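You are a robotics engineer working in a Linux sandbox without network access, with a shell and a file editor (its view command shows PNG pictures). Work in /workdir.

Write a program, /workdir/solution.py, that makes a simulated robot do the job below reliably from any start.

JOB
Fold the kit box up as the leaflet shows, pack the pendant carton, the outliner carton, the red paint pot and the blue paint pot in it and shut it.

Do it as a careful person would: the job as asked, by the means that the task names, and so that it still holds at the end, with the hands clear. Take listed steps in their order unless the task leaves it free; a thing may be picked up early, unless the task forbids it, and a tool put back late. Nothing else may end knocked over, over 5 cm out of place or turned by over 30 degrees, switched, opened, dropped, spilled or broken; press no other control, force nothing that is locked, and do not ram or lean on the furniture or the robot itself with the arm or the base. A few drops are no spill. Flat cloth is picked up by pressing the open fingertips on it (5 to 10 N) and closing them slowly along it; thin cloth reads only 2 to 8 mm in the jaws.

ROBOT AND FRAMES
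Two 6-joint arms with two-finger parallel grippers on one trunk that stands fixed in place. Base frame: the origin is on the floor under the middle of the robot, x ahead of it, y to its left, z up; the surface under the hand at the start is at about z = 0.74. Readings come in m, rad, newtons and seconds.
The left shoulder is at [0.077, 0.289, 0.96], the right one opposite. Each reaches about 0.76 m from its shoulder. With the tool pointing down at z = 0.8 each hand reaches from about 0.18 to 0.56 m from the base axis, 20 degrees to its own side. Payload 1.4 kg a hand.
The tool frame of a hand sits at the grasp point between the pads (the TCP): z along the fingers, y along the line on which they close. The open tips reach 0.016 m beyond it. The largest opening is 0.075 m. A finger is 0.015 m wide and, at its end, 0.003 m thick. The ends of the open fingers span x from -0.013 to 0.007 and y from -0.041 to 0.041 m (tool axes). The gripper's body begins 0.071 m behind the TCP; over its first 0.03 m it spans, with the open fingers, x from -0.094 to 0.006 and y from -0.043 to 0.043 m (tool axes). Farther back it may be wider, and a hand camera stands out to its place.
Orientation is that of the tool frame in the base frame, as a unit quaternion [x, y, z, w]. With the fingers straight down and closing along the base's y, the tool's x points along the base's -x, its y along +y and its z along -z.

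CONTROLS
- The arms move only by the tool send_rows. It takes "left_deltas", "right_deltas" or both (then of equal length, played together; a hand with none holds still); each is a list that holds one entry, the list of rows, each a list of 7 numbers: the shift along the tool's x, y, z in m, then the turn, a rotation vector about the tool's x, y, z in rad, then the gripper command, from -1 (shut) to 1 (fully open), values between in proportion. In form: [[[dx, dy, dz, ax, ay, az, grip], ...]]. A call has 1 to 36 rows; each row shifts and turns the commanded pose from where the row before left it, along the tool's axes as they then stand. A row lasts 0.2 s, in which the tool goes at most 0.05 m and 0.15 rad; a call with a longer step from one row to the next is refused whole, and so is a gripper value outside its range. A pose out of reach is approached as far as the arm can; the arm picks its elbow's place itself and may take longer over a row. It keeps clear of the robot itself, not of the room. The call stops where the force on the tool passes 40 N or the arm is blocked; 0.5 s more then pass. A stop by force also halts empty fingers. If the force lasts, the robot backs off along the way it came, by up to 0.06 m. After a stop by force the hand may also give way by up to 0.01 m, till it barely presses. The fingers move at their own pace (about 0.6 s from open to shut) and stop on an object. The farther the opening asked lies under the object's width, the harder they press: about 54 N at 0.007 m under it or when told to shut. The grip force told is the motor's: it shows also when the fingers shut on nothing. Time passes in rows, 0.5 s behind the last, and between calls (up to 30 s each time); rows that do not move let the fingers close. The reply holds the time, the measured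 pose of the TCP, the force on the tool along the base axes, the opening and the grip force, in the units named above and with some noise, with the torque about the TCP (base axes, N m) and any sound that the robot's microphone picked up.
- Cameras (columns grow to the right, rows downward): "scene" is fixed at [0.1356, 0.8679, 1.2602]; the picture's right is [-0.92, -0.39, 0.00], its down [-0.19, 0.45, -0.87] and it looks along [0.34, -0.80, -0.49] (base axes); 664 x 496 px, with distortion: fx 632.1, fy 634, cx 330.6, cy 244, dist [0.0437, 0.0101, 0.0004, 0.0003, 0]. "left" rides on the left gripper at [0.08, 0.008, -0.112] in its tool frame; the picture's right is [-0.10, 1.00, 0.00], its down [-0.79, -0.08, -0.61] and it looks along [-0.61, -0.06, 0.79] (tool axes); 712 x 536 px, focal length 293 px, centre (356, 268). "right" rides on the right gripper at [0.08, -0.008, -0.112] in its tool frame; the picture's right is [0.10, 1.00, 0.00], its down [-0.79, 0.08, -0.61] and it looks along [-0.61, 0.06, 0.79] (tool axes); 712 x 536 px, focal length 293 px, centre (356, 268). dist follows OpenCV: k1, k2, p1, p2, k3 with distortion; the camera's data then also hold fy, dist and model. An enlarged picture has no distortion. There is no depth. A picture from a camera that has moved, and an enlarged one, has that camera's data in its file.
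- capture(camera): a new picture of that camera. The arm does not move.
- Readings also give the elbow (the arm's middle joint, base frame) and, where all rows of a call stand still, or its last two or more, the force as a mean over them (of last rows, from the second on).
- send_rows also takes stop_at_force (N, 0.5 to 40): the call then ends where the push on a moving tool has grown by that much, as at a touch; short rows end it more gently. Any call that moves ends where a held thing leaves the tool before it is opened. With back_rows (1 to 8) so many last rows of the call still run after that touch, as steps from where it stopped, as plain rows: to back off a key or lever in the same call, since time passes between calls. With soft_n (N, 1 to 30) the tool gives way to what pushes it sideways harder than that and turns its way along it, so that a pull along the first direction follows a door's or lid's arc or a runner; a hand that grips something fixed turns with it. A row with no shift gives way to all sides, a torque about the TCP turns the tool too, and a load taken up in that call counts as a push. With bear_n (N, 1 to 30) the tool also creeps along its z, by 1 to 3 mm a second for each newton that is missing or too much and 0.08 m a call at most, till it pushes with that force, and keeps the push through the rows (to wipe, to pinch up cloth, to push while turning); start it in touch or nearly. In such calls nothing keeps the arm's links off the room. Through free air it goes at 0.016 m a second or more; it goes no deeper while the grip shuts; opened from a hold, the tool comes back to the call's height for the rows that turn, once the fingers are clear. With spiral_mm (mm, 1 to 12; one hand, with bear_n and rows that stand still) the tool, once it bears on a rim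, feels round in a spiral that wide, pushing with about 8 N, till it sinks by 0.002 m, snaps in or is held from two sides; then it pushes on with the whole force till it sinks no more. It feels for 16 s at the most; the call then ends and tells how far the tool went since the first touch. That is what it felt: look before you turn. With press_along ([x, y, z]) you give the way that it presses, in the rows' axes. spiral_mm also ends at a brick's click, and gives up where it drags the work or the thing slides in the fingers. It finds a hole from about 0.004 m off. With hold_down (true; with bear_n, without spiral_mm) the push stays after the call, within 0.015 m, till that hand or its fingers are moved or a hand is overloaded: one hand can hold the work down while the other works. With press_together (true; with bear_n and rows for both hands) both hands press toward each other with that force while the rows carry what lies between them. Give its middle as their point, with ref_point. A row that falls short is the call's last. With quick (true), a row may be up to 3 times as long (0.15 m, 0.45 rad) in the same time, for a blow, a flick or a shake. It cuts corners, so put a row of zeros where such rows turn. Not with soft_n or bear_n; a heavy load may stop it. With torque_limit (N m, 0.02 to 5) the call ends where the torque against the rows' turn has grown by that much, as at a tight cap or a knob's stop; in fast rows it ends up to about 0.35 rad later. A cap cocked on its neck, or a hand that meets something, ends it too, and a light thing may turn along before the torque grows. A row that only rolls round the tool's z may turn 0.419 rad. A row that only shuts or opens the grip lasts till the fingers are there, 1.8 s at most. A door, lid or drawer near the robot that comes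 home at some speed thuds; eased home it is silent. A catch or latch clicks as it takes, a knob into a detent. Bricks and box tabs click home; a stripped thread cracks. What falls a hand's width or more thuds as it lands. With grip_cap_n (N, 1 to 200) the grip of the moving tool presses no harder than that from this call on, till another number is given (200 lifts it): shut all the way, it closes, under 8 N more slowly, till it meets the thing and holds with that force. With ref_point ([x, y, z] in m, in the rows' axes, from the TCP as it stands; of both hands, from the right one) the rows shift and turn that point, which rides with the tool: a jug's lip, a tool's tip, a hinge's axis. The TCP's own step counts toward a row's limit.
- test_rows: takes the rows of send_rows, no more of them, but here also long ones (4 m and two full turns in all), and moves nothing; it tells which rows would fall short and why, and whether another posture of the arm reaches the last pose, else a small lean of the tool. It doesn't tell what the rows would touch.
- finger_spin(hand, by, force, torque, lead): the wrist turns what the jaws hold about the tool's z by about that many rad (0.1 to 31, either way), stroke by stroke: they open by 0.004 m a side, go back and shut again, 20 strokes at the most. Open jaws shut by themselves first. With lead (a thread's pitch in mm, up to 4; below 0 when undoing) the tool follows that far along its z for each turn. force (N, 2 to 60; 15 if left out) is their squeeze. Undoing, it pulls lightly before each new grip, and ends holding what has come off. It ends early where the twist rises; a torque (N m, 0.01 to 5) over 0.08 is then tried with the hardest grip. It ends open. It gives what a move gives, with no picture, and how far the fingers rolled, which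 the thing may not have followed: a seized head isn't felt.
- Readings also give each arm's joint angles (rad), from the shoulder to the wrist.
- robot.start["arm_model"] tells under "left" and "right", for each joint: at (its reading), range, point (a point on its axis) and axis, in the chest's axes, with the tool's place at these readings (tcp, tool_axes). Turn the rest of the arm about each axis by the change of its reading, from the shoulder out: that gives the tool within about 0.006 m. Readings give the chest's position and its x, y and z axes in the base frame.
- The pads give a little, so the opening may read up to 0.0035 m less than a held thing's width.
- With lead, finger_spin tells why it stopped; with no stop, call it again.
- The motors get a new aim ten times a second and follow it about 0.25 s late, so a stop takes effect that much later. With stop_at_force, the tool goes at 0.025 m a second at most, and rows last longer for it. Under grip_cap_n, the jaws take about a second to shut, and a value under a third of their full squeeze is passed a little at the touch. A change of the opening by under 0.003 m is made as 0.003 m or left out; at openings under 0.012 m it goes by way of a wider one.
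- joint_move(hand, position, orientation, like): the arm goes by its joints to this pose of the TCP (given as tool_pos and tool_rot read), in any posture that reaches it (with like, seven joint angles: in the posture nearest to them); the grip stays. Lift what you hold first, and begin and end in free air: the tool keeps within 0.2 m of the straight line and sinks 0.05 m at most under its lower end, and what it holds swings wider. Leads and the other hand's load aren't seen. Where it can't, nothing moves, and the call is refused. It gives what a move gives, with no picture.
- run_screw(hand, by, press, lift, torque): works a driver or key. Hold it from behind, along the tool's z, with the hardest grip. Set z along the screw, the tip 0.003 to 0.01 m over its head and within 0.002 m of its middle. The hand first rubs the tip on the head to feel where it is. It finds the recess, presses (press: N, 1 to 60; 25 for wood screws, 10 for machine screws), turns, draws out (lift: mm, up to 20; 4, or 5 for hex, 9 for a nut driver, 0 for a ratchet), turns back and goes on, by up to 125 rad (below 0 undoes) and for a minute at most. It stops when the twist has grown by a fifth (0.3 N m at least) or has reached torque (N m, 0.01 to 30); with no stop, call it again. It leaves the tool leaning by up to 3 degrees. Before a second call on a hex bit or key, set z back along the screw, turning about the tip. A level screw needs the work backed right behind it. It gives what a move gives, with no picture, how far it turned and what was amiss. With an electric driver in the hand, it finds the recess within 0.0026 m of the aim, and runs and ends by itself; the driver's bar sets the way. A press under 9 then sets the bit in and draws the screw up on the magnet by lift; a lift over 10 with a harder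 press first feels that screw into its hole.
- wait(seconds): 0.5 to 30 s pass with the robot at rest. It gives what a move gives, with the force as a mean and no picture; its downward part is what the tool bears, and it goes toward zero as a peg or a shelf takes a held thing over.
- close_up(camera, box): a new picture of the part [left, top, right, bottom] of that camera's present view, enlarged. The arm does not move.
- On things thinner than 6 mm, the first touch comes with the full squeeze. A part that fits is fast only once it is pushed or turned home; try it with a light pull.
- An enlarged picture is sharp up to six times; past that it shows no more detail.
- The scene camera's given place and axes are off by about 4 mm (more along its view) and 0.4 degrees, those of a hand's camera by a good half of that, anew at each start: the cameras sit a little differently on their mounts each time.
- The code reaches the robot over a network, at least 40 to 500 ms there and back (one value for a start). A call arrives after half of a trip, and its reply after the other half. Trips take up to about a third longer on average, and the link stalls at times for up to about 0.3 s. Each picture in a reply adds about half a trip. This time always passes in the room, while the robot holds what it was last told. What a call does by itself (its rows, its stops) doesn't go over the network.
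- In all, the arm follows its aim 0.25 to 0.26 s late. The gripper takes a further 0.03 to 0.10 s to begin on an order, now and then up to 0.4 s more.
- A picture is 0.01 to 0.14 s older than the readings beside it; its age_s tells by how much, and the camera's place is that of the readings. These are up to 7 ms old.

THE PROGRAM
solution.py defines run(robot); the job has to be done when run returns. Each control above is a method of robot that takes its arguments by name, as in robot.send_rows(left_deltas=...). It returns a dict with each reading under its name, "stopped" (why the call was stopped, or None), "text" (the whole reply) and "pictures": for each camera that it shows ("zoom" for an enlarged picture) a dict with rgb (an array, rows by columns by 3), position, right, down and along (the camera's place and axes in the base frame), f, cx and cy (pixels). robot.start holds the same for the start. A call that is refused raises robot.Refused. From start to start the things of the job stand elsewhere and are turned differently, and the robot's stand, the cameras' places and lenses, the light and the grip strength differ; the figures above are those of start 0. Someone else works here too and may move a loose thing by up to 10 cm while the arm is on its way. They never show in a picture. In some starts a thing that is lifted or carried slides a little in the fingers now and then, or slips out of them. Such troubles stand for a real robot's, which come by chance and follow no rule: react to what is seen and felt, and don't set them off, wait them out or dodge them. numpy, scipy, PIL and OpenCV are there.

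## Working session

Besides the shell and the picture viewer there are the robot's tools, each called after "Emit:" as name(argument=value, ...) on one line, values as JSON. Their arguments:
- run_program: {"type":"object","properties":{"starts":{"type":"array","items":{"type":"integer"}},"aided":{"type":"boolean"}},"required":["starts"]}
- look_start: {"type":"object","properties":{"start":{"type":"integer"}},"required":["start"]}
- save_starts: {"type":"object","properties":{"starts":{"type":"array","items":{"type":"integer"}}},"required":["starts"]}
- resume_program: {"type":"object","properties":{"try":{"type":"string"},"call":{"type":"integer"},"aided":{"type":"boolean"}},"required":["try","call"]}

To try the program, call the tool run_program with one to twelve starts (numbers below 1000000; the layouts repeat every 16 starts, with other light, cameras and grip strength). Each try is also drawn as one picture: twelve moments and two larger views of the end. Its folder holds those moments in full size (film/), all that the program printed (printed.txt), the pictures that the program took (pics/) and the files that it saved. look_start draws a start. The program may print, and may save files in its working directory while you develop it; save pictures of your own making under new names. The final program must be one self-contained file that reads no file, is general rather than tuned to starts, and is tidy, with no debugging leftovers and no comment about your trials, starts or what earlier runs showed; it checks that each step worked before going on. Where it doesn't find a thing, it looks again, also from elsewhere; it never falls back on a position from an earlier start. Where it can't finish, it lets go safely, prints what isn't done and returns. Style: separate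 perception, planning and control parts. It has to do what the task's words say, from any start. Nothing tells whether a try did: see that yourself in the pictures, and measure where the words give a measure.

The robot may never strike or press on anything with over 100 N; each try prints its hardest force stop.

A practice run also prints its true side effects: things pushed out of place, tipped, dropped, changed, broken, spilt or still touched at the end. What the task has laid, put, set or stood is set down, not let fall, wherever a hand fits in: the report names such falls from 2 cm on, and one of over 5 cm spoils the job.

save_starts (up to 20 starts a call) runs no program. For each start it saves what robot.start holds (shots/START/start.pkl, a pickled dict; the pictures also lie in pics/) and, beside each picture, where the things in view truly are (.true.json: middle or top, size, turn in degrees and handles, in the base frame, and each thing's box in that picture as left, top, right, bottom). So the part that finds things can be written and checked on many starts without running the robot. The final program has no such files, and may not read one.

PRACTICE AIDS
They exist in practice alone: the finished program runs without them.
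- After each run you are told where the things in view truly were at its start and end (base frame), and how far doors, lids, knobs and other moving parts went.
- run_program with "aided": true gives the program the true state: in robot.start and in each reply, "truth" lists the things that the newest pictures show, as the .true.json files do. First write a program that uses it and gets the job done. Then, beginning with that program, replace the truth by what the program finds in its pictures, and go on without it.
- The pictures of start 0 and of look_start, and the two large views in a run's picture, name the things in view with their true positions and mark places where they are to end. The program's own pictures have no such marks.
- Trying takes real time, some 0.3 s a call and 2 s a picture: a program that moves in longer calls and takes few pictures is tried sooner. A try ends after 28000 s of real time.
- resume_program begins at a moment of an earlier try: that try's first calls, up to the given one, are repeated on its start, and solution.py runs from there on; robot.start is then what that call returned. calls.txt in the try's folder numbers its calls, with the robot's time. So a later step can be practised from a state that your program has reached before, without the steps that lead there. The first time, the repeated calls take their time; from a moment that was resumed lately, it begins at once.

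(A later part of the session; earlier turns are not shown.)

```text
truly, at the start (base frame, m): kit box middle [0.436, 0.082, 0.741], turned 164.0 degrees; pendant carton middle [0.544, -0.275, 0.75], turned 136.0 degrees; kit box inside top [0.436, 0.08, 0.743], turned 164.0 degrees; outliner carton middle [0.332, -0.347, 0.75], turned 82.0 degrees; red paint pot middle [0.407, -0.347, 0.752], turned -13.0 degrees; blue paint pot middle [0.471, -0.435, 0.752], turned -120.0 degrees; kit box right back ear middle [0.308, 0.007, 0.741], turned to 0.0 degrees (shut 90.0, open 0.0); kit box right lid wing middle [0.288, -0.099, 0.741], turned to 0.0 degrees (shut 90.0, open 0.0); kit box back wall middle [0.407, -0.022, 0.741], turned to -0.0 degrees (shut 90.0, open 0.0); kit box right side middle [0.337, 0.11, 0.741], turned to -0.0 degrees (shut 90.0, open 0.0); kit box lid middle [0.378, -0.121, 0.741], turned to 0.0 degrees (shut 90.0, open 0.0); kit box lid flap middle [0.351, -0.216, 0.741], turned to 0.0 degrees (shut 90.0, open 0.0); kit box left lid wing middle [0.466, -0.15, 0.741], turned to 0.0 degrees (shut 90.0, open 0.0); kit box left back ear middle [0.506, -0.05, 0.741], turned to 0.0 degrees (shut 90.0, open 0.0); kit box right front ear middle [0.367, 0.214, 0.741], turned to -0.0 degrees (shut 90.0, open 0.0); kit box left side middle [0.536, 0.053, 0.741], turned to -0.0 degrees (shut 90.0, open 0.0)
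truly, at the end (base frame, m): kit box middle [0.372, -0.01, 0.741], turned 180.0 degrees; kit box right back ear middle [0.325, -0.089, 0.768], turned to 89.5 degrees (shut 90.0, open 0.0); kit box back wall middle [0.372, -0.093, 0.768], turned to 87.8 degrees (shut 90.0, open 0.0); kit box wall top middle [0.372, 0.068, 0.795], turned to 86.2 degrees (shut 90.0, open 0.0); kit box right front ear middle [0.325, 0.068, 0.768], turned to 89.6 degrees (shut 90.0, open 0.0); kit box front wall middle [0.372, 0.072, 0.768], turned to 89.5 degrees (shut 90.0, open 0.0); kit box inner wall middle [0.372, 0.064, 0.769], turned to 93.0 degrees (shut 90.0, open 0.0); kit box lid flap middle [0.372, 0.06, 0.766], turned to 85.1 degrees (shut 90.0, open 0.0); kit box lid middle [0.372, -0.017, 0.791], turned to 94.7 degrees (shut 90.0, open 0.0); kit box right lid wing middle [0.302, -0.015, 0.771], turned to 94.1 degrees (shut 90.0, open 0.0); kit box right side middle [0.296, -0.01, 0.768], turned to 89.7 degrees (shut 90.0, open 0.0); kit box left side middle [0.449, -0.01, 0.768], turned to 89.7 degrees (shut 90.0, open 0.0)
truly, parts that move: kit box right back ear turns from 90 (shut) to 0 (open) degrees: 0 at the start, -5.7 to 153.6 on the way, 89.5 at the end; kit box right lid wing turns from 90 (shut) to 0 (open) degrees: 0 at the start, 0 to 158 on the way, 94.1 at the end; kit box back wall turns from 90 (shut) to 0 (open) degrees: -0 at the start, -1.8 to 90.5 on the way, 87.8 at the end; kit box right side turns from 90 (shut) to 0 (open) degrees: -0 at the start, -0 to 137.4 on the way, 89.7 at the end; kit box lid turns from 90 (shut) to 0 (open) degrees: 0 at the start, -0.6 to 94.7 on the way, 94.7 at the end; kit box lid flap turns from 90 (shut) to 0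 (open) degrees: 0 at the start, 0 to 121.3 on the way, 85.1 at the end; kit box left lid wing turns from 90 (shut) to 0 (open) degrees: 0 at the start, 0 to 157.2 on the way, 93.6 at the end; kit box left back ear turns from 90 (shut) to 0 (open) degrees: 0 at the start, -9.5 to 147.9 on the way, 89.5 at the end

start 10: the program ran to its end; ended at 486 s after 227 calls; force stops 1, the hardest at 40 N; side effects: none; picture: runs/057_start10/film.png
truly, at the start (base frame, m): kit box middle [0.324, 0.196, 0.741], turned 79.0 degrees; pendant carton middle [0.501, 0.017, 0.75], turned -64.0 degrees; kit box inside top [0.322, 0.197, 0.743], turned 79.0 degrees; outliner carton middle [0.375, -0.013, 0.75], turned -2.0 degrees; red paint pot middle [0.557, 0.269, 0.752], turned -132.0 degrees; blue paint pot middle [0.252, 0.017, 0.752], turned 84.0 degrees; kit box left side middle [0.304, 0.095, 0.741], turned to -0.0 degrees (shut 90.0, open 0.0); kit box right side middle [0.344, 0.298, 0.741], turned to -0.0 degrees (shut 90.0, open 0.0); kit box back wall middle [0.218, 0.217, 0.741], turned to -0.0 degrees (shut 90.0, open 0.0); kit box left back ear middle [0.198, 0.116, 0.741], turned to 0.0 degrees (shut 90.0, open 0.0); kit box right back ear middle [0.238, 0.318, 0.741], turned to 0.0 degrees (shut 90.0, open 0.0); kit box left front ear middle [0.409, 0.074, 0.741], turned to -0.0 degrees (shut 90.0, open 0.0); kit box front wall middle [0.43, 0.175, 0.741], turned to -0.0 degrees (shut 90.0, open 0.0); kit box right front ear middle [0.449, 0.276, 0.741], turned to -0.0 degrees (shut 90.0, open 0.0); kit box wall top middle [0.459, 0.169, 0.741], turned to -0.0 degrees (shut 90.0, open 0.0); kit box inner wall middle [0.488, 0.164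, 0.741], turned to -0.0 degrees (shut 90.0, open 0.0)
truly, at the end (base frame, m): kit box middle [0.329, 0.242, 0.741], turned 84.0 degrees; pendant carton middle [0.501, 0.017, 0.75], turned -64.0 degrees; kit box inside top [0.327, 0.242, 0.743], turned 84.0 degrees; outliner carton middle [0.375, -0.013, 0.75], turned -2.0 degrees; red paint pot middle [0.557, 0.269, 0.752], turned -132.0 degrees; blue paint pot middle [0.252, 0.017, 0.752], turned 84.0 degrees; kit box right side middle [0.34, 0.344, 0.747], turned to 12.0 degrees (shut 90.0, open 0.0); kit box right back ear middle [0.233, 0.355, 0.747], turned to 0.1 degrees (shut 90.0, open 0.0); kit box back wall middle [0.221, 0.253, 0.741], turned to 0.0 degrees (shut 90.0, open 0.0); kit box right front ear middle [0.447, 0.333, 0.747], turned to 0.1 degrees (shut 90.0, open 0.0); kit box front wall middle [0.437, 0.231, 0.742], turned to 0.8 degrees (shut 90.0, open 0.0); kit box left side middle [0.318, 0.139, 0.742], turned to 0.0 degrees (shut 90.0, open 0.0); kit box lid middle [0.119, 0.264, 0.742], turned to -0.0 degrees (shut 90.0, open 0.0); kit box left back ear middle [0.211, 0.151, 0.742], turned to 0.0 degrees (shut 90.0, open 0.0); kit box wall top middle [0.467, 0.228, 0.742], turned to -0.0 degrees (shut 90.0, open 0.0); kit box inner wall middle [0.496, 0.225, 0.743], turned to -0.0 degrees (shut 90.0, open 0.0)
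truly, parts that move: kit box left side turns from 90 (shut) to 0 (open) degrees: -0 at the start, -0 to -0 on the way, 0 at the end; kit box right side turns from 90 (shut) to 0 (open) degrees: -0 at the start, -0 to 39.1 on the way, 12 at the end; kit box back wall turns from 90 (shut) to 0 (open) degrees: -0 at the start, -0 to 2.3 on the way, 0 at the end; kit box left back ear turns from 90 (shut) to 0 (open) degrees: 0 at the start, 0 to 0 on the way, 0 at the end; kit box right back ear turns from 90 (shut) to 0 (open) degrees: 0 at the start, 0 to 0.1 on the way, 0.1 at the end; kit box left front ear turns from 90 (shut) to 0 (open) degrees: -0 at the start, -0 to 0.1 on the way, 0 at the end; kit box front wall turns from 90 (shut) to 0 (open) degrees: -0 at the start, -0 to 0.9 on the way, 0.8 at the end; kit box right front ear turns from 90 (shut) to 0 (open) degrees: -0 at the start, -0 to 0.1 on the way, 0.1 at the end

start 11: the program ran to its end; ended at 2257 s after 994 calls; force stops 1, the hardest at 40 N; side effects: none; picture: runs/057_start11/film.png
truly, at the start (base frame, m): kit box middle [0.45, 0.18, 0.741], turned 39.0 degrees; pendant carton middle [0.583, -0.075, 0.75], turned -94.0 degrees; kit box inside top [0.449, 0.182, 0.743], turned 39.0 degrees; outliner carton middle [0.337, 0.026, 0.75], turned 131.0 degrees; red paint pot middle [0.662, -0.046, 0.752], turned 57.0 degrees; blue paint pot middle [0.471, -0.167, 0.752], turned -46.0 degrees; kit box left back ear middle [0.302, 0.2, 0.741], turned to 0.0 degrees (shut 90.0, open 0.0); kit box left side middle [0.369, 0.116, 0.741], turned to -0.0 degrees (shut 90.0, open 0.0); kit box left lid wing middle [0.243, 0.29, 0.741], turned to 0.0 degrees (shut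 90.0, open 0.0); kit box back wall middle [0.382, 0.265, 0.741], turned to -0.0 degrees (shut 90.0, open 0.0); kit box lid middle [0.317, 0.345, 0.741], turned to 0.0 degrees (shut 90.0, open 0.0); kit box left front ear middle [0.436, 0.032, 0.741], turned to -0.0 degrees (shut 90.0, open 0.0); kit box right back ear middle [0.463, 0.329, 0.741], turned to 0.0 degrees (shut 90.0, open 0.0); kit box lid flap middle [0.256, 0.422, 0.741], turned to 0.0 degrees (shut 90.0, open 0.0); kit box front wall middle [0.517, 0.096, 0.741], turned to -0.0 degrees (shut 90.0, open 0.0); kit box right lid wing middle [0.387, 0.405, 0.741], turned to 0.0 degrees (shut 90.0, open 0.0)
truly, at the end (base frame, m): kit box middle [0.375, 0.019, 0.741], turned -1.0 degrees; kit box back wall middle [0.377, 0.101, 0.768], turned to 87.8 degrees (shut 90.0, open 0.0); leaflet middle [0.586, 0.388, 0.873], turned -54.0 degrees; kit box wall top middle [0.374, -0.06, 0.795], turned to 78.6 degrees (shut 90.0, open 0.0); kit box front wall middle [0.374, -0.063, 0.768], turned to 89.6 degrees (shut 90.0, open 0.0); kit box inner wall middle [0.374, -0.056, 0.77], turned to 100.5 degrees (shut 90.0, open 0.0); kit box lid flap middle [0.374, -0.051, 0.766], turned to 85.1 degrees (shut 90.0, open 0.0); kit box lid middle [0.375, 0.026, 0.791], turned to 94.7 degrees (shut 90.0, open 0.0); kit box left lid wing middle [0.305, 0.025, 0.771], turned to 95.0 degrees (shut 90.0, open 0.0); kit box left side middle [0.299, 0.02, 0.768], turned to 89.7 degrees (shut 90.0, open 0.0); kit box right side middle [0.452, 0.018, 0.768], turned to 89.7 degrees (shut 90.0, open 0.0)
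truly, parts that move: kit box left back ear turns from 90 (shut) to 0 (open) degrees: 0 at the start, -20.7 to 143.1 on the way, 89.5 at the end; kit box left side turns from 90 (shut) to 0 (open) degrees: -0 at the start, -0 to 143.6 on the way, 89.7 at the end; kit box left lid wing turns from 90 (shut) to 0 (open) degrees: 0 at the start, 0 to 159.6 on the way, 95 at the end; kit box back wall turns from 90 (shut) to 0 (open) degrees: -0 at the start, -1.4 to 90.5 on the way, 87.8 at the end; kit box lid turns from 90 (shut) to 0 (open) degrees: 0 at the start, -0.5 to 94.7 on the way, 94.7 at the end; kit box left front ear turns from 90 (shut) to 0 (open) degrees: -0 at the start, -20.7 to 157.7 on the way, 89.6 at the end; kit box right back ear turns from 90 (shut) to 0 (open) degrees: 0 at the start, -5.3 to 145.7 on the way, 89.5 at the end; kit box lid flap turns from 90 (shut) to 0 (open) degrees: 0 at the start, 0 to 117.2 on the way, 85.1 at the end

start 12: the program ran to its end; ended at 2234 s after 927 calls; force stops 1, the hardest at 40 N; side effects: none; picture: runs/057_start12/film.png
truly, at the start (base frame, m): kit box middle [0.388, 0.133, 0.741], turned -33.0 degrees; pendant carton middle [0.377, -0.26, 0.75], turned 34.0 degrees; kit box inside top [0.389, 0.134, 0.743], turned -33.0 degrees; outliner carton middle [0.569, -0.236, 0.75], turned -131.0 degrees; red paint pot middle [0.358, -0.175, 0.752], turned -16.0 degrees; blue paint pot middle [0.285, -0.202, 0.752], turned -153.0 degrees; kit box left front ear middle [0.243, 0.099, 0.741], turned to -0.0 degrees (shut 90.0, open 0.0); kit box front wall middle [0.328, 0.042, 0.741], turned to -0.0 degrees (shut 90.0, open 0.0); kit box wall top middle [0.312, 0.017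, 0.741], turned to -0.0 degrees (shut 90.0, open 0.0); kit box inner wall middle [0.296, -0.007, 0.741], turned to 0.0 degrees (shut 90.0, open 0.0); kit box left side middle [0.301, 0.189, 0.741], turned to -0.0 degrees (shut 90.0, open 0.0); kit box right front ear middle [0.415, -0.014, 0.741], turned to -0.0 degrees (shut 90.0, open 0.0); kit box right side middle [0.474, 0.076, 0.741], turned to -0.0 degrees (shut 90.0, open 0.0); kit box left back ear middle [0.36, 0.279, 0.741], turned to 0.0 degrees (shut 90.0, open 0.0); kit box back wall middle [0.447, 0.223, 0.741], turned to -0.0 degrees (shut 90.0, open 0.0); kit box right back ear middle [0.533, 0.167, 0.741], turned to 0.0 degrees (shut 90.0, open 0.0)
truly, at the end (base frame, m): kit box back wall middle [0.371, 0.099, 0.768], turned to 87.8 degrees (shut 90.0, open 0.0); kit box wall top middle [0.371, -0.062, 0.795], turned to 81.2 degrees (shut 90.0, open 0.0); kit box front wall middle [0.372, -0.065, 0.768], turned to 89.5 degrees (shut 90.0, open 0.0); kit box inner wall middle [0.371, -0.058, 0.769], turned to 98.0 degrees (shut 90.0, open 0.0); kit box lid flap middle [0.371, -0.054, 0.766], turned to 85.1 degrees (shut 90.0, open 0.0); kit box lid middle [0.371, 0.024, 0.791], turned to 94.7 degrees (shut 90.0, open 0.0); kit box left lid wing middle [0.299, 0.021, 0.771], turned to 88.1 degrees (shut 90.0, open 0.0); kit box left side middle [0.295, 0.016, 0.768], turned to 89.7 degrees (shut 90.0, open 0.0); kit box right side middle [0.448, 0.017, 0.768], turned to 89.7 degrees (shut 90.0, open 0.0)
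truly, parts that move: kit box left front ear turns from 90 (shut) to 0 (open) degrees: -0 at the start, -3.9 to 146.2 on the way, 89.6 at the end; kit box front wall turns from 90 (shut) to 0 (open) degrees: -0 at the start, -0.3 to 90.6 on the way, 89.5 at the end; kit box wall top turns from 90 (shut) to 0 (open) degrees: -0 at the start, -0.6 to 83.9 on the way, 81.2 at the end; kit box inner wall turns from 90 (shut) to 0 (open) degrees: 0 at the start, 0 to 124.1 on the way, 98 at the end; kit box left side turns from 90 (shut) to 0 (open) degrees: -0 at the start, -0 to 136.5 on the way, 89.7 at the end; kit box right front ear turns from 90 (shut) to 0 (open) degrees: -0 at the start, -3 to 144.8 on the way, 89.6 at the end; kit box right side turns from 90 (shut) to 0 (open) degrees: -0 at the start, -0 to 136 on the way, 89.7 at the end; kit box left back ear turns from 90 (shut) to 0 (open) degrees: 0 at the start, -3.9 to 151.9 on the way, 89.5 at the end

start 13: the program ran to its end; ended at 3187 s after 1319 calls; force stops 1, the hardest at 40 N; side effects: none; picture: runs/057_start13/film.png
truly, at the start (base frame, m): kit box middle [0.481, -0.054, 0.741], turned 10.0 degrees; pendant carton middle [0.617, -0.298, 0.75], turned -176.0 degrees; kit box inside top [0.481, -0.053, 0.743], turned 10.0 degrees; outliner carton middle [0.444, -0.366, 0.75], turned 154.0 degrees; red paint pot middle [0.59, -0.379, 0.752], turned -123.0 degrees; blue paint pot middle [0.356, -0.256, 0.752], turned -105.0 degrees; kit box left back ear middle [0.361, 0.033, 0.741], turned to 0.0 degrees (shut 90.0, open 0.0); kit box left side middle [0.38, -0.072, 0.741], turned to -0.0 degrees (shut 90.0, open 0.0); kit box left lid wing middle [0.353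, 0.141, 0.741], turned to 0.0 degrees (shut 90.0, open 0.0); kit box back wall middle [0.462, 0.052, 0.741], turned to -0.0 degrees (shut 90.0, open 0.0); kit box lid middle [0.444, 0.154, 0.741], turned to 0.0 degrees (shut 90.0, open 0.0); kit box left front ear middle [0.399, -0.178, 0.741], turned to -0.0 degrees (shut 90.0, open 0.0); kit box front wall middle [0.501, -0.161, 0.741], turned to -0.0 degrees (shut 90.0, open 0.0); kit box inner wall middle [0.511, -0.219, 0.741], turned to -0.0 degrees (shut 90.0, open 0.0); kit box lid flap middle [0.427, 0.25, 0.741], turned to 0.0 degrees (shut 90.0, open 0.0); kit box right back ear middle [0.564, 0.07, 0.741], turned to 0.0 degrees (shut 90.0, open 0.0)
truly, at the end (base frame, m): kit box middle [0.374, 0.019, 0.741], turned -2.0 degrees; kit box left back ear middle [0.33, 0.1, 0.768], turned to 89.5 degrees (shut 90.0, open 0.0); kit box back wall middle [0.377, 0.102, 0.768], turned to 87.8 degrees (shut 90.0, open 0.0); kit box wall top middle [0.371, -0.059, 0.795], turned to 88.8 degrees (shut 90.0, open 0.0); kit box front wall middle [0.37, -0.062, 0.768], turned to 89.5 degrees (shut 90.0, open 0.0); kit box inner wall middle [0.371, -0.055, 0.768], turned to 90.4 degrees (shut 90.0, open 0.0); kit box lid flap middle [0.371, -0.051, 0.766], turned to 85.1 degrees (shut 90.0, open 0.0); kit box left lid wing middle [0.304, 0.027, 0.771], turned to 96.6 degrees (shut 90.0, open 0.0); kit box lid middle [0.374, 0.026, 0.791], turned to 94.7 degrees (shut 90.0, open 0.0); kit box left side middle [0.297, 0.022, 0.768], turned to 89.7 degrees (shut 90.0, open 0.0); kit box right side middle [0.45, 0.016, 0.768], turned to 89.7 degrees (shut 90.0, open 0.0)
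truly, parts that move: kit box left back ear turns from 90 (shut) to 0 (open) degrees: 0 at the start, -7.6 to 156.7 on the way, 89.5 at the end; kit box left side turns from 90 (shut) to 0 (open) degrees: -0 at the start, -0 to 138.4 on the way, 89.7 at the end; kit box left lid wing turns from 90 (shut) to 0 (open) degrees: 0 at the start, 0 to 162.2 on the way, 96.6 at the end; kit box back wall turns from 90 (shut) to 0 (open) degrees: -0 at the start, -2.1 to 90.5 on the way, 87.8 at the end; kit box lid turns from 90 (shut) to 0 (open) degrees: 0 at the start, -0.7 to 94.7 on the way, 94.7 at the end; kit box left front ear turns from 90 (shut) to 0 (open) degrees: -0 at the start, -7.7 to 153.4 on the way, 89.6 at the end; kit box front wall turns from 90 (shut) to 0 (open) degrees: -0 at the start, -0.3 to 91.3 on the way, 89.5 at the end; kit box inner wall turns from 90 (shut) to 0 (open) degrees: -0 at the start, -0 to 135.6 on the way, 90.4 at the end

start 14: the program ran to its end; ended at 2272 s after 964 calls; force stops 1, the hardest at 40 N; side effects: none; picture: runs/057_start14/film.png
truly, at the start (base frame, m): kit box middle [0.343, 0.113, 0.741], turned -29.0 degrees; pendant carton middle [0.319, -0.325, 0.75], turned 14.0 degrees; kit box inside top [0.344, 0.114, 0.743], turned -29.0 degrees; outliner carton middle [0.483, -0.174, 0.75], turned 30.0 degrees; red paint pot middle [0.24, -0.16, 0.752], turned -21.0 degrees; blue paint pot middle [0.243, -0.253, 0.752], turned -8.0 degrees; kit box front wall middle [0.29, 0.018, 0.741], turned to -0.0 degrees (shut 90.0, open 0.0); kit box wall top middle [0.275, -0.008, 0.741], turned to -0.0 degrees (shut 90.0, open 0.0); kit box left front ear middle [0.2, 0.069, 0.741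], turned to -0.0 degrees (shut 90.0, open 0.0); kit box inner wall middle [0.261, -0.034, 0.741], turned to -0.0 degrees (shut 90.0, open 0.0); kit box left side middle [0.253, 0.163, 0.741], turned to -0.0 degrees (shut 90.0, open 0.0); kit box right front ear middle [0.38, -0.031, 0.741], turned to -0.0 degrees (shut 90.0, open 0.0); kit box right side middle [0.433, 0.062, 0.741], turned to -0.0 degrees (shut 90.0, open 0.0); kit box back wall middle [0.396, 0.207, 0.741], turned to -0.0 degrees (shut 90.0, open 0.0); kit box left back ear middle [0.306, 0.257, 0.741], turned to 0.0 degrees (shut 90.0, open 0.0); kit box right back ear middle [0.485, 0.156, 0.741], turned to 0.0 degrees (shut 90.0, open 0.0)
truly, at the end (base frame, m): kit box middle [0.366, 0.016, 0.741], turned -2.0 degrees; kit box back wall middle [0.369, 0.099, 0.768], turned to 88.0 degrees (shut 90.0, open 0.0); kit box wall top middle [0.363, -0.062, 0.795], turned to 77.0 degrees (shut 90.0, open 0.0); kit box left front ear middle [0.316, -0.061, 0.768], turned to 89.6 degrees (shut 90.0, open 0.0); kit box front wall middle [0.363, -0.066, 0.768], turned to 89.6 degrees (shut 90.0, open 0.0); kit box inner wall middle [0.363, -0.059, 0.77], turned to 102.0 degrees (shut 90.0, open 0.0); kit box lid flap middle [0.363, -0.054, 0.766], turned to 85.4 degrees (shut 90.0, open 0.0); kit box lid middle [0.366, 0.023, 0.791], turned to 94.4 degrees (shut 90.0, open 0.0); kit box left lid wing middle [0.295, 0.023, 0.771], turned to 92.4 degrees (shut 90.0, open 0.0); kit box left side middle [0.289, 0.019, 0.768], turned to 89.7 degrees (shut 90.0, open 0.0); kit box right side middle [0.442, 0.013, 0.768], turned to 89.7 degrees (shut 90.0, open 0.0)
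truly, parts that move: kit box front wall turns from 90 (shut) to 0 (open) degrees: -0 at the start, -0.3 to 91.1 on the way, 89.6 at the end; kit box wall top turns from 90 (shut) to 0 (open) degrees: -0 at the start, -0.1 to 79.8 on the way, 77 at the end; kit box left front ear turns from 90 (shut) to 0 (open) degrees: -0 at the start, -3.5 to 153.3 on the way, 89.6 at the end; kit box inner wall turns from 90 (shut) to 0 (open) degrees: -0 at the start, -0.1 to 124.1 on the way, 102 at the end; kit box left side turns from 90 (shut) to 0 (open) degrees: -0 at the start, -0 to 136.3 on the way, 89.7 at the end; kit box right front ear turns from 90 (shut) to 0 (open) degrees: -0 at the start, -6.5 to 146.2 on the way, 89.6 at the end; kit box right side turns from 90 (shut) to 0 (open) degrees: -0 at the start, -0 to 137.8 on the way, 89.7 at the end; kit box back wall turns from 90 (shut) to 0 (open) degrees: -0 at the start, -1.3 to 90.5 on the way, 88 at the end

start 15: the program ran to its end; ended at 2264 s after 980 calls; force stops 0; side effects: none; picture: runs/057_start15/film.png
truly, at the start (base frame, m): kit box middle [0.491, 0.007, 0.741], turned -23.0 degrees; pendant carton middle [0.368, -0.182, 0.75], turned -115.0 degrees; kit box inside top [0.492, 0.009, 0.743], turned -23.0 degrees; outliner carton middle [0.358, -0.311, 0.75], turned -156.0 degrees; red paint pot middle [0.659, -0.175, 0.752], turned -70.0 degrees; blue paint pot middle [0.579, -0.286, 0.752], turned 83.0 degrees; kit box left front ear middle [0.354, -0.052, 0.741], turned to -0.0 degrees (shut 90.0, open 0.0); kit box left side middle [0.396, 0.047, 0.741], turned to -0.0 degrees (shut 90.0, open 0.0); kit box inner wall middle [0.426, -0.147, 0.741],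 turned to 0.0 degrees (shut 90.0, open 0.0); kit box wall top middle [0.437, -0.12, 0.741], turned to -0.0 degrees (shut 90.0, open 0.0); kit box front wall middle [0.449, -0.092, 0.741], turned to -0.0 degrees (shut 90.0, open 0.0); kit box left back ear middle [0.438, 0.146, 0.741], turned to 0.0 degrees (shut 90.0, open 0.0); kit box right front ear middle [0.544, -0.132, 0.741], turned to -0.0 degrees (shut 90.0, open 0.0); kit box back wall middle [0.533, 0.107, 0.741], turned to -0.0 degrees (shut 90.0, open 0.0); kit box left lid wing middle [0.49, 0.241, 0.741], turned to 0.0 degrees (shut 90.0, open 0.0); kit box right side middle [0.586, -0.033, 0.741], turned to -0.0 degrees (shut 90.0, open 0.0)
truly, at the end (base frame, m): kit box middle [0.373, 0.021, 0.741], turned -1.0 degrees; kit box left back ear middle [0.327, 0.101, 0.768], turned to 89.5 degrees (shut 90.0, open 0.0); kit box back wall middle [0.375, 0.104, 0.768], turned to 87.8 degrees (shut 90.0, open 0.0); kit box wall top middle [0.371, -0.057, 0.795], turned to 84.7 degrees (shut 90.0, open 0.0); kit box front wall middle [0.371, -0.061, 0.768], turned to 89.5 degrees (shut 90.0, open 0.0); kit box inner wall middle [0.371, -0.053, 0.769], turned to 94.5 degrees (shut 90.0, open 0.0); kit box lid flap middle [0.372, -0.049, 0.766], turned to 85.2 degrees (shut 90.0, open 0.0); kit box lid middle [0.373, 0.028, 0.791], turned to 94.6 degrees (shut 90.0, open 0.0); kit box left lid wing middle [0.303, 0.027, 0.771], turned to 95.6 degrees (shut 90.0, open 0.0); kit box left side middle [0.296, 0.023, 0.768], turned to 89.7 degrees (shut 90.0, open 0.0); kit box right side middle [0.45, 0.02, 0.768], turned to 89.7 degrees (shut 90.0, open 0.0)
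truly, parts that move: kit box left front ear turns from 90 (shut) to 0 (open) degrees: -0 at the start, -5.3 to 145.8 on the way, 89.6 at the end; kit box left side turns from 90 (shut) to 0 (open) degrees: -0 at the start, -0 to 137.2 on the way, 89.7 at the end; kit box inner wall turns from 90 (shut) to 0 (open) degrees: 0 at the start, 0 to 123.4 on the way, 94.5 at the end; kit box wall top turns from 90 (shut) to 0 (open) degrees: -0 at the start, -0 to 87.4 on the way, 84.7 at the end; kit box front wall turns from 90 (shut) to 0 (open) degrees: -0 at the start, -0.3 to 91.4 on the way, 89.5 at the end; kit box left back ear turns from 90 (shut) to 0 (open) degrees: 0 at the start, -5.3 to 155 on the way, 89.5 at the end; kit box right front ear turns from 90 (shut) to 0 (open) degrees: -0 at the start, -5.9 to 149.2 on the way, 89.6 at the end; kit box back wall turns from 90 (shut) to 0 (open) degrees: -0 at the start, -1.2 to 90.5 on the way, 87.8 at the end

start 17: the program ran to its end; ended at 2676 s after 977 calls; force stops 0; side effects: none; picture: runs/057_start17/film.png
truly, at the start (base frame, m): kit box middle [0.444, -0.022, 0.741], turned 3.0 degrees; pendant carton middle [0.312, -0.241, 0.75], turned 121.0 degrees; kit box inside top [0.444, -0.02, 0.743], turned 3.0 degrees; outliner carton middle [0.489, -0.314, 0.75], turned 147.0 degrees; red paint pot middle [0.315, -0.37, 0.752], turned -9.0 degrees; blue paint pot middle [0.598, -0.253, 0.752], turned -165.0 degrees; kit box left back ear middle [0.336, 0.08, 0.741], turned to 0.0 degrees (shut 90.0, open 0.0); kit box left side middle [0.341, -0.027, 0.741], turned to -0.0 degrees (shut 90.0, open 0.0); kit box left lid wing middle [0.341, 0.188, 0.741], turned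 to 0.0 degrees (shut 90.0, open 0.0); kit box back wall middle [0.438, 0.086, 0.741], turned to -0.0 degrees (shut 90.0, open 0.0); kit box left front ear middle [0.347, -0.135, 0.741], turned to -0.0 degrees (shut 90.0, open 0.0); kit box inner wall middle [0.453, -0.189, 0.741], turned to -0.0 degrees (shut 90.0, open 0.0); kit box lid middle [0.433, 0.189, 0.741], turned to 0.0 degrees (shut 90.0, open 0.0); kit box wall top middle [0.451, -0.16, 0.741], turned to -0.0 degrees (shut 90.0, open 0.0); kit box front wall middle [0.45, -0.13, 0.741], turned to -0.0 degrees (shut 90.0, open 0.0); kit box right back ear middle [0.541, 0.091, 0.741], turned to 0.0 degrees (shut 90.0, open 0.0)
truly, at the end (base frame, m): kit box middle [0.367, 0.018, 0.741], turned -1.0 degrees; kit box left back ear middle [0.322, 0.098, 0.768], turned to 89.7 degrees (shut 90.0, open 0.0); kit box back wall middle [0.369, 0.101, 0.768], turned to 87.8 degrees (shut 90.0, open 0.0); kit box wall top middle [0.366, -0.06, 0.795], turned to 86.1 degrees (shut 90.0, open 0.0); kit box front wall middle [0.366, -0.063, 0.768], turned to 89.5 degrees (shut 90.0, open 0.0); kit box inner wall middle [0.366, -0.056, 0.769], turned to 93.1 degrees (shut 90.0, open 0.0); kit box lid flap middle [0.366, -0.052, 0.766], turned to 85.1 degrees (shut 90.0, open 0.0); kit box lid middle [0.368, 0.026, 0.791], turned to 94.7 degrees (shut 90.0, open 0.0); kit box left lid wing middle [0.295, 0.025, 0.771], turned to 89.5 degrees (shut 90.0, open 0.0); kit box left side middle [0.291, 0.02, 0.768], turned to 89.7 degrees (shut 90.0, open 0.0); kit box right side middle [0.444, 0.017, 0.768], turned to 89.7 degrees (shut 90.0, open 0.0)
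truly, parts that move: kit box left back ear turns from 90 (shut) to 0 (open) degrees: 0 at the start, -2.8 to 154 on the way, 89.7 at the end; kit box left side turns from 90 (shut) to 0 (open) degrees: -0 at the start, -0 to 135.9 on the way, 89.7 at the end; kit box left lid wing turns from 90 (shut) to 0 (open) degrees: 0 at the start, 0 to 152.4 on the way, 89.5 at the end; kit box back wall turns from 90 (shut) to 0 (open) degrees: -0 at the start, -1.3 to 90.5 on the way, 87.8 at the end; kit box left front ear turns from 90 (shut) to 0 (open) degrees: -0 at the start, -2.9 to 157.8 on the way, 89.6 at the end; kit box inner wall turns from 90 (shut) to 0 (open) degrees: -0 at the start, -0 to 126.6 on the way, 93.1 at the end; kit box lid turns from 90 (shut) to 0 (open) degrees: 0 at the start, -0.6 to 94.7 on the way, 94.7 at the end; kit box wall top turns from 90 (shut) to 0 (open) degrees: -0 at the start, -7.5 to 88.9 on the way, 86.1 at the end

start 19: the program ran to its end; ended at 2326 s after 920 calls; force stops 0; side effects: none; picture: runs/057_start19/film.png
truly, at the start (base frame, m): kit box middle [0.476, 0.111, 0.741], turned 11.0 degrees; pendant carton middle [0.465, -0.229, 0.75], turned 135.0 degrees; kit box inside top [0.475, 0.112, 0.743], turned 11.0 degrees; outliner carton middle [0.503, -0.137, 0.75], turned 15.0 degrees; red paint pot middle [0.488, -0.309, 0.752], turned -92.0 degrees; blue paint pot middle [0.64, -0.234, 0.752], turned -90.0 degrees; kit box left side middle [0.374, 0.092, 0.741], turned to -0.0 degrees (shut 90.0, open 0.0); kit box left back ear middle [0.354, 0.197, 0.741], turned to 0.0 degrees (shut 90.0, open 0.0); kit box left front ear middle [0.394, -0.014, 0.741], turned to -0.0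 degrees (shut 90.0, open 0.0); kit box back wall middle [0.455, 0.217, 0.741], turned to -0.0 degrees (shut 90.0, open 0.0); kit box left lid wing middle [0.345, 0.304, 0.741], turned to 0.0 degrees (shut 90.0, open 0.0); kit box front wall middle [0.496, 0.004, 0.741], turned to -0.0 degrees (shut 90.0, open 0.0); kit box wall top middle [0.501, -0.025, 0.741], turned to -0.0 degrees (shut 90.0, open 0.0); kit box inner wall middle [0.507, -0.054, 0.741], turned to -0.0 degrees (shut 90.0, open 0.0); kit box lid middle [0.436, 0.318, 0.741], turned to 0.0 degrees (shut 90.0, open 0.0); kit box right side middle [0.577, 0.13, 0.741], turned to -0.0 degrees (shut 90.0, open 0.0)
truly, at the end (base frame, m): kit box middle [0.377, 0.031, 0.742], turned -19.0 degrees; pendant carton middle [0.465, -0.229, 0.75], turned 135.0 degrees; kit box inside top [0.377, 0.032, 0.743], turned -19.0 degrees; outliner carton middle [0.372, -0.303, 0.75], turned 10.0 degrees; red paint pot middle [0.488, -0.309, 0.752], turned -92.0 degrees; blue paint pot middle [0.64, -0.234, 0.752], turned -90.0 degrees; kit box left lid wing middle [0.361, 0.264, 0.742], turned to 0.7 degrees (shut 90.0, open 0.0); kit box lid middle [0.447, 0.23, 0.741], turned to 0.0 degrees (shut 90.0, open 0.0); kit box lid flap middle [0.48, 0.323, 0.742], turned to 0.4 degrees (shut 90.0, open 0.0); kit box left back ear middle [0.357, 0.119, 0.769], turned to 92.3 degrees (shut 90.0, open 0.0); kit box back wall middle [0.413, 0.133, 0.742], turned to -0.0 degrees (shut 90.0, open 0.0); kit box right lid wing middle [0.514, 0.21, 0.762], turned to 94.7 degrees (shut 90.0, open 0.0); kit box left side middle [0.304, 0.056, 0.768], turned to 88.8 degrees (shut 90.0, open 0.0); kit box wall top middle [0.35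, -0.043, 0.795], turned to 82.3 degrees (shut 90.0, open 0.0); kit box right back ear middle [0.448, 0.089, 0.769], turned to 88.3 degrees (shut 90.0, open 0.0); kit box front wall middle [0.349, -0.047, 0.768], turned to 89.5 degrees (shut 90.0, open 0.0)
truly, parts that move: kit box left side turns from 90 (shut) to 0 (open) degrees: -0 at the start, -0 to 136.6 on the way, 88.8 at the end; kit box left back ear turns from 90 (shut) to 0 (open) degrees: 0 at the start, -4.1 to 155.8 on the way, 92.3 at the end; kit box left front ear turns from 90 (shut) to 0 (open) degrees: -0 at the start, -4.2 to 150.8 on the way, 89.6 at the end; kit box back wall turns from 90 (shut) to 0 (open) degrees: -0 at the start, -1.5 to 2.5 on the way, -0 at the end; kit box left lid wing turns from 90 (shut) to 0 (open) degrees: 0 at the start, 0 to 1.5 on the way, 0.7 at the end; kit box front wall turns from 90 (shut) to 0 (open) degrees: -0 at the start, -0.2 to 90.6 on the way, 89.5 at the end; kit box wall top turns from 90 (shut) to 0 (open) degrees: -0 at the start, -1.8 to 84.7 on the way, 82.3 at the end; kit box inner wall turns from 90 (shut) to 0 (open) degrees: -0 at the start, -0.1 to 123.1 on the way, 96.8 at the end
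```

```bash
cd /workdir; mkdir -p bak/057; cp src/*.py dev/aid.py bak/057/; for s in 2 5 7 8 10 11 12 13 14 15 17 19; do echo "--- $s"; grep -E "Trying again|TROUBLE|Traceback|DONE|STOP|pull" runs/057_start$s/log.txt | cut -c1-150 | uniq -c | head -12; done
```

```text
--- 2
      1 Trying again: the left arm did not get through: row 5 (row 5: the arm would meet the robot's body; short by 0.009 m and 0.0 rad)
      1 DONE
--- 5
      1 DONE
--- 7
      1 STOP 659 stopped in row 3 (left hand): the held thing left the tool; the commanded pose is now the 
      1 Trying again: the box is not to be seen as it should be
      1 Trying again: the box slides instead of folding
      1 DONE
--- 8
      1 Trying again: the outliner carton is not where it should be
      1 STOP 296 stopped in row 4 (left hand): the arm was blocked (hand on something outside); the command
      1 Trying again: the left arm did not get through: stopped in row 4 (left hand): the arm was blocked (hand on something outside); the commanded pose is n
      1 Trying again: the red paint pot is not where it should be
      1 DONE
--- 10
      1 STOP 51 stopped (left hand): the force on the tool passed its limit at 40 N (the readings are from
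      1 TROUBLE lifting the side+ did not work
--- 11
      1 Trying again: the pendant carton is not where it should be
      1 STOP 660 stopped in row 2 (left hand): the force on the tool passed its limit at 40 N (the readings
      1 Trying again: the left arm did not get through: stopped in row 2 (left hand): the force on the tool passed its limit at 40 N (the readings are from af
      1   pull red  right 1.29 [659 -42] (-90 -35,0) -> [ 590 -100]
      1 Trying again: the blue paint pot is not where it should be
      1 DONE
--- 12
      1 STOP 104 stopped in row 3 (right hand): the held thing left the tool; the commanded pose is now the
      1 STOP 602 stopped in row 3 (left hand): the held thing left the tool; the commanded pose is now the 
      1 STOP 688 stopped in row 3 (left hand): the held thing left the tool; the commanded pose is now the 
      1 STOP 691 stopped in row 3 (left hand): the force on the tool passed its limit at 40 N (the readings
      1 Trying again: the left arm did not get through: stopped in row 3 (left hand): the force on the tool passed its limit at 40 N (the readings are from af
      1 DONE
--- 13
      1 STOP 116 stopped in row 3 (right hand): the force on the tool passed its limit at 40 N (the reading
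      1 Trying again: the right arm did not get through: stopped in row 3 (right hand): the force on the tool passed its limit at 40 N (the readings are from 
      1 Trying again: the right arm did not get through: row 3 (row 3: the arm would meet the other arm; short by 0.007 m and 0.0 rad)
      1 STOP 571 stopped in row 3 (right hand): the held thing left the tool; the commanded pose is now the
      3 Trying again: the left hand cannot reach where it has to go
      1 Trying again: the left arm did not get through: row 9 (row 9: the arm would meet the other arm; short by 0.008 m and 0.0 rad)
      1 Trying again: the red paint pot is not where it should be
      1 DONE
--- 14
      1 STOP 587 stopped in row 4 (left hand): the force on the tool passed its limit at 40 N (the readings
      1 Trying again: the left arm did not get through: stopped in row 4 (left hand): the force on the tool passed its limit at 40 N (the readings are from af
      1 STOP 718 stopped in row 3 (left hand): the held thing left the tool; the commanded pose is now the 
      1 DONE
--- 15
      1 Trying again: the red paint pot is not where it should be
      1 DONE
--- 17
      1 STOP 520 stopped in row 3 (right hand): the held thing left the tool; the commanded pose is now the
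      1 Trying again: the left arm did not get through: row 3 (row 3: joint 4 at its end (1 is at the shoulder); short by 0.004 m and 0.0 rad)
      1 STOP 746 stopped in row 3 (left hand): the held thing left the tool; the commanded pose is now the 
      1 DONE
--- 19
      1 STOP 700 stopped in row 3 (left hand): the held thing left the tool; the commanded pose is now the 
      1 TROUBLE lifting the wing- did not work
```

```bash
cd /workdir; cat runs/057_start10/log.txt | cut -c1-200; echo; sed -n '/== lifting the wing-/,$p' runs/057_start19/log.txt | cut -c1-200; echo; sed -n '/== raising the lid/,$p' runs/057_start7/log.txt | cut -c1-200
```

```text
table [ 495 -245] 44 pen[500  15] out[374  -9] red[557 270] blu[251  18]
== lifting the side+ (call 32, t 76, real 46)
  lever left [56  0] -1 -8 42 1.30
STOP 51 stopped (left hand): the force on the tool passed its limit at 40 N (the readings are from
    -0/-0 i14: 75/0/19 -0.0 -0.1 -0.3 0.0 0.2 1.1 r-2.1 b64/13 64/11/22 57/7/23
    16/16 i16: 75/0/4 b55/0 42/0/3 29/0/5 16/0/5
  box [319 196] 78 [-2  3] s+=15/16 | 100 - - 97 96 97 97 93 97 98[1] 98 98 99 100
  lever left [ 55 -50] -1 0 42 1.28
    15/16 i16: 74/0/5 b54/0 42/0/5 28/0/6 15/0/11
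  box [319 197] 78 [-2  4] s+=15/16 | 99[2] 100 98 98
  lever left [ 55 -25] -1 0 42 1.22
    15/16 i16: 74/0/4 b54/0 42/0/7 29/0/7 16/0/12
  box [318 197] 78 [-4  3] s+=15/16 | 98[1] 99 99 95
  lever left [ 55 -50] -1 -10 42 1.18
    15/16 i16: 74/0/4 b56/0 43/0/3 30/0/6 17/0/19
  box [318 212] 81 [-4  3] s+=11/12 | 99[1] 99 99 99
  lever left [ 55 -50] -1 -10 42 1.22
    11/12 i15: 75/0/3 b57/0 44/0/3 32/0/6 18/0/15
  box [318 214] 81 [-5  3] s+=11/12 | 99[2] 100 99 98
  lever left [55 25] -1 0 42 1.25
    11/12 i15: 75/0/5 b57/0 44/0/3 31/0/6 18/0/11
  box [318 214] 81 [-5  3] s+=11/12 | 98[1] 99 98 99
  lever left [55  0] -1 0 42 1.28
    11/12 i15: 75/0/4 b57/0 44/0/3 31/0/6 17/0/21
  box [319 231] 83 [-4  3] s+=12/12 | 99[1] 99 98 99
  lever left [ 55 -25] -1 0 42 1.29
    11/12 i15: 75/0/3 b57/0 44/0/3 30/0/11 17/0/21
  box [325 244] 84 [-4  2] s+=11/12 | 99[2] 98 98 100
TROUBLE lifting the side+ did not work
end call 227 t 486

== lifting the wing- (call 710, t 1801, real 983)
  slide left 1.00 [77 45 32] by [ 23 -14]
  box [389  27] -9 [3 1]  | 95[1] 95 96
  lever left [-45 245] -1 -8 36 1.20
    0/0 i20: 74/0/16 -0.1 0.8 0.5 0.3 0.3 1.2 1.6 r-2.7 b62/11 46/0/25
  box [386  27] -9 [2 0] w-=0/0 | 95[1] 93 95
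  lever left [-45 230] -1 -4 36 1.17
    -0/0 i20: 75/0/20 0.2 -0.2 0.1 0.7 0.3 1.0 1.1 r-3.0 b60/14 44/0/24
  box [385  27] -9 [ 3 -1] be+=94/88 w-=0/0 | 98[3] 93 96
  lever left [-45 245] -1 -12 36 1.16
    0/0 i20: 74/0/19 0.7 0.8 1.0 0.7 1.2 1.3 2.0 2.1 r-3.7 b61/13 45/0/25
  box [384  29] -8 [4 0] be+=96/88 w-=0/0 | 98[3] 95 98
  slide left 1.00 [76  0 32] by [  0 -21]
  box [388  25] -22 [3 0]  | 84[1] 99 98
  lever left [-45 230] -1 -12 30 0.91
    0/0 i20: 74/0/17 0.3 0.7 0.1 0.5 0.7 1.3 1.8 r-2.7 b63/14 46/0/24
  box [386  26] -22 [3 0] w-=1/1 | 99[1] 93 95
  lever left [-45 215] -1 -4 30 0.93
    1/1 i20: 75/0/22 0.0 -0.1 -0.4 0.2 0.1 1.1 r-2.0 b64/9 47/0/25
  box [384  27] -21 [3 0] w-=0/0 | 96[2] 94 96
  lever left [-45 230] -1 -8 30 0.98
    0/0 i20: 75/0/20 0.2 -0.2 0.1 0.2 0.5 1.1 1.4 r-2.7 b63/13 48/0/24
  box [383  28] -21 [ 3 -1] w-=1/1 | 98[2] 94 95
  lever left [-45 215] -1 -8 30 0.93
    1/1 i20: 75/0/22 0.1 0.2 0.5 0.3 0.1 1.1 1.4 r-2.9 b62/14 46/0/25
  box [381  29] -20 [ 3 -1] w-=1/1 | 96[2] 94 95
  lever left [-45 245] -1 -4 30 0.97
    1/1 i20: 75/0/24 0.2 0.3 0.0 0.2 0.6 0.8 1.7 r-2.7 b62/13 46/0/26
  box [379  30] -20 [ 2 -1] w-=1/1 | 98[2] 94 95
TROUBLE lifting the wing- did not work
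end call 920 t 2325

== raising the lid (call 808, t 2075, real 1164)
  push left 0.86 (-5 -17,20) (-12 -23,-15) hold [-25 -10] (-30 -0,-0)
  box [386  22] -9 [ 0 -1] top=79/84 back=32/33 lid=1/-0 flap=69/61 | 96[2] 98[1] 88 94
== placing the box (call 834, t 2149, real 1217)
  slide right 1.00 [ 76 -45  32] by [-6  4]
  box [376  14] 0 [3 1] top=79/84 inner=101/95 | 99[3] 91 92
== packing the pendant carton (call 845, t 2180, real 1232)
  carry pend right 0.82 [ 294 -281] (72 -4,-11) -> [351  48 743] (90 -0,-12)
    seen (array([ 2, -1]), np.int64(0)) w68.0 true [-1 -2  0] 0
    seen (array([2, 0]), np.int64(-2)) w60.0 true [-1 -3  0] 0
== packing the outliner carton (call 865, t 2218, real 1253)
  carry outl right 1.29 [ 404 -279] (0 -24,-0) -> [409  44 743] (89 -0,-24)
    seen (array([1, 0]), np.int64(-4)) w45.0 true [-1 -3  0] 0
    seen (array([ 0, -1]), np.int64(0)) w36.2 true [ 1 -3  0] 0
== packing the red paint pot (call 884, t 2250, real 1273)
  carry red  right 1.48 [ 373 -340] (30 -0,-0) -> [346 -13 743] (89 -0,-0)
    seen (array([ 0, -3]), np.int64(0)) w55.3 true [-2 -2  0] 0
    seen (array([3, 3]), np.int64(-59)) w46.7 true [0 2 0] 0
== packing the blue paint pot (call 903, t 2284, real 1292)
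  carry blue right 1.17 [ 509 -261] (-30 -21,12) -> [401 -27 743] (89 -0,-24)
    seen (array([-2, -7]), np.int64(0)) w54.8 true [-3 -6  0] 0
    seen (array([5, 6]), np.int64(-119)) w46.7 true [2 1 0] 0
== shutting the lid (call 922, t 2319, real 1311)
  push left 1.00 (-1 0,38) (-1 0,32)
  box [372  11] -3 [0 1] top=79/84 inner=101/95 back=55/(51) lid=53/57 flap=88/-2 w+=87/96 | 93[1] 95[1] 81[0] 98[1] 96[1] 86[2] 91 55 91 55 43 83 69
  push left 1.00 (-3 1,32) (-3 1,33)
Trying again: the box is not to be seen as it should be
  box [374 -91] 0 [2 1] back=82/50 lid=-2/54 flap=90/-2 w+=90/97 | 61 53 61 59 4 18 4 18 18 52 62 52 62 61
  push left 0.71 (0 -0,34) (0 -0,33)
Trying again: the box slides instead of folding
  box [ 383 -101] -6 [0 2] back=56/52 lid=53/58 flap=88/-2 | 79[1] 59[1] 53 85 53 85 27 77 69
  push left 0.73 (-6 3,32) (-6 3,33)
  box [ 374 -204] 175 [ 3 -4] back=94/43 lid=84/56 flap=90/-2 w+=90/97 w-=89/84 | 85[1] 81[1] 12 7 12 7 18 62 75
DONE
end call 1197 t 2895
```

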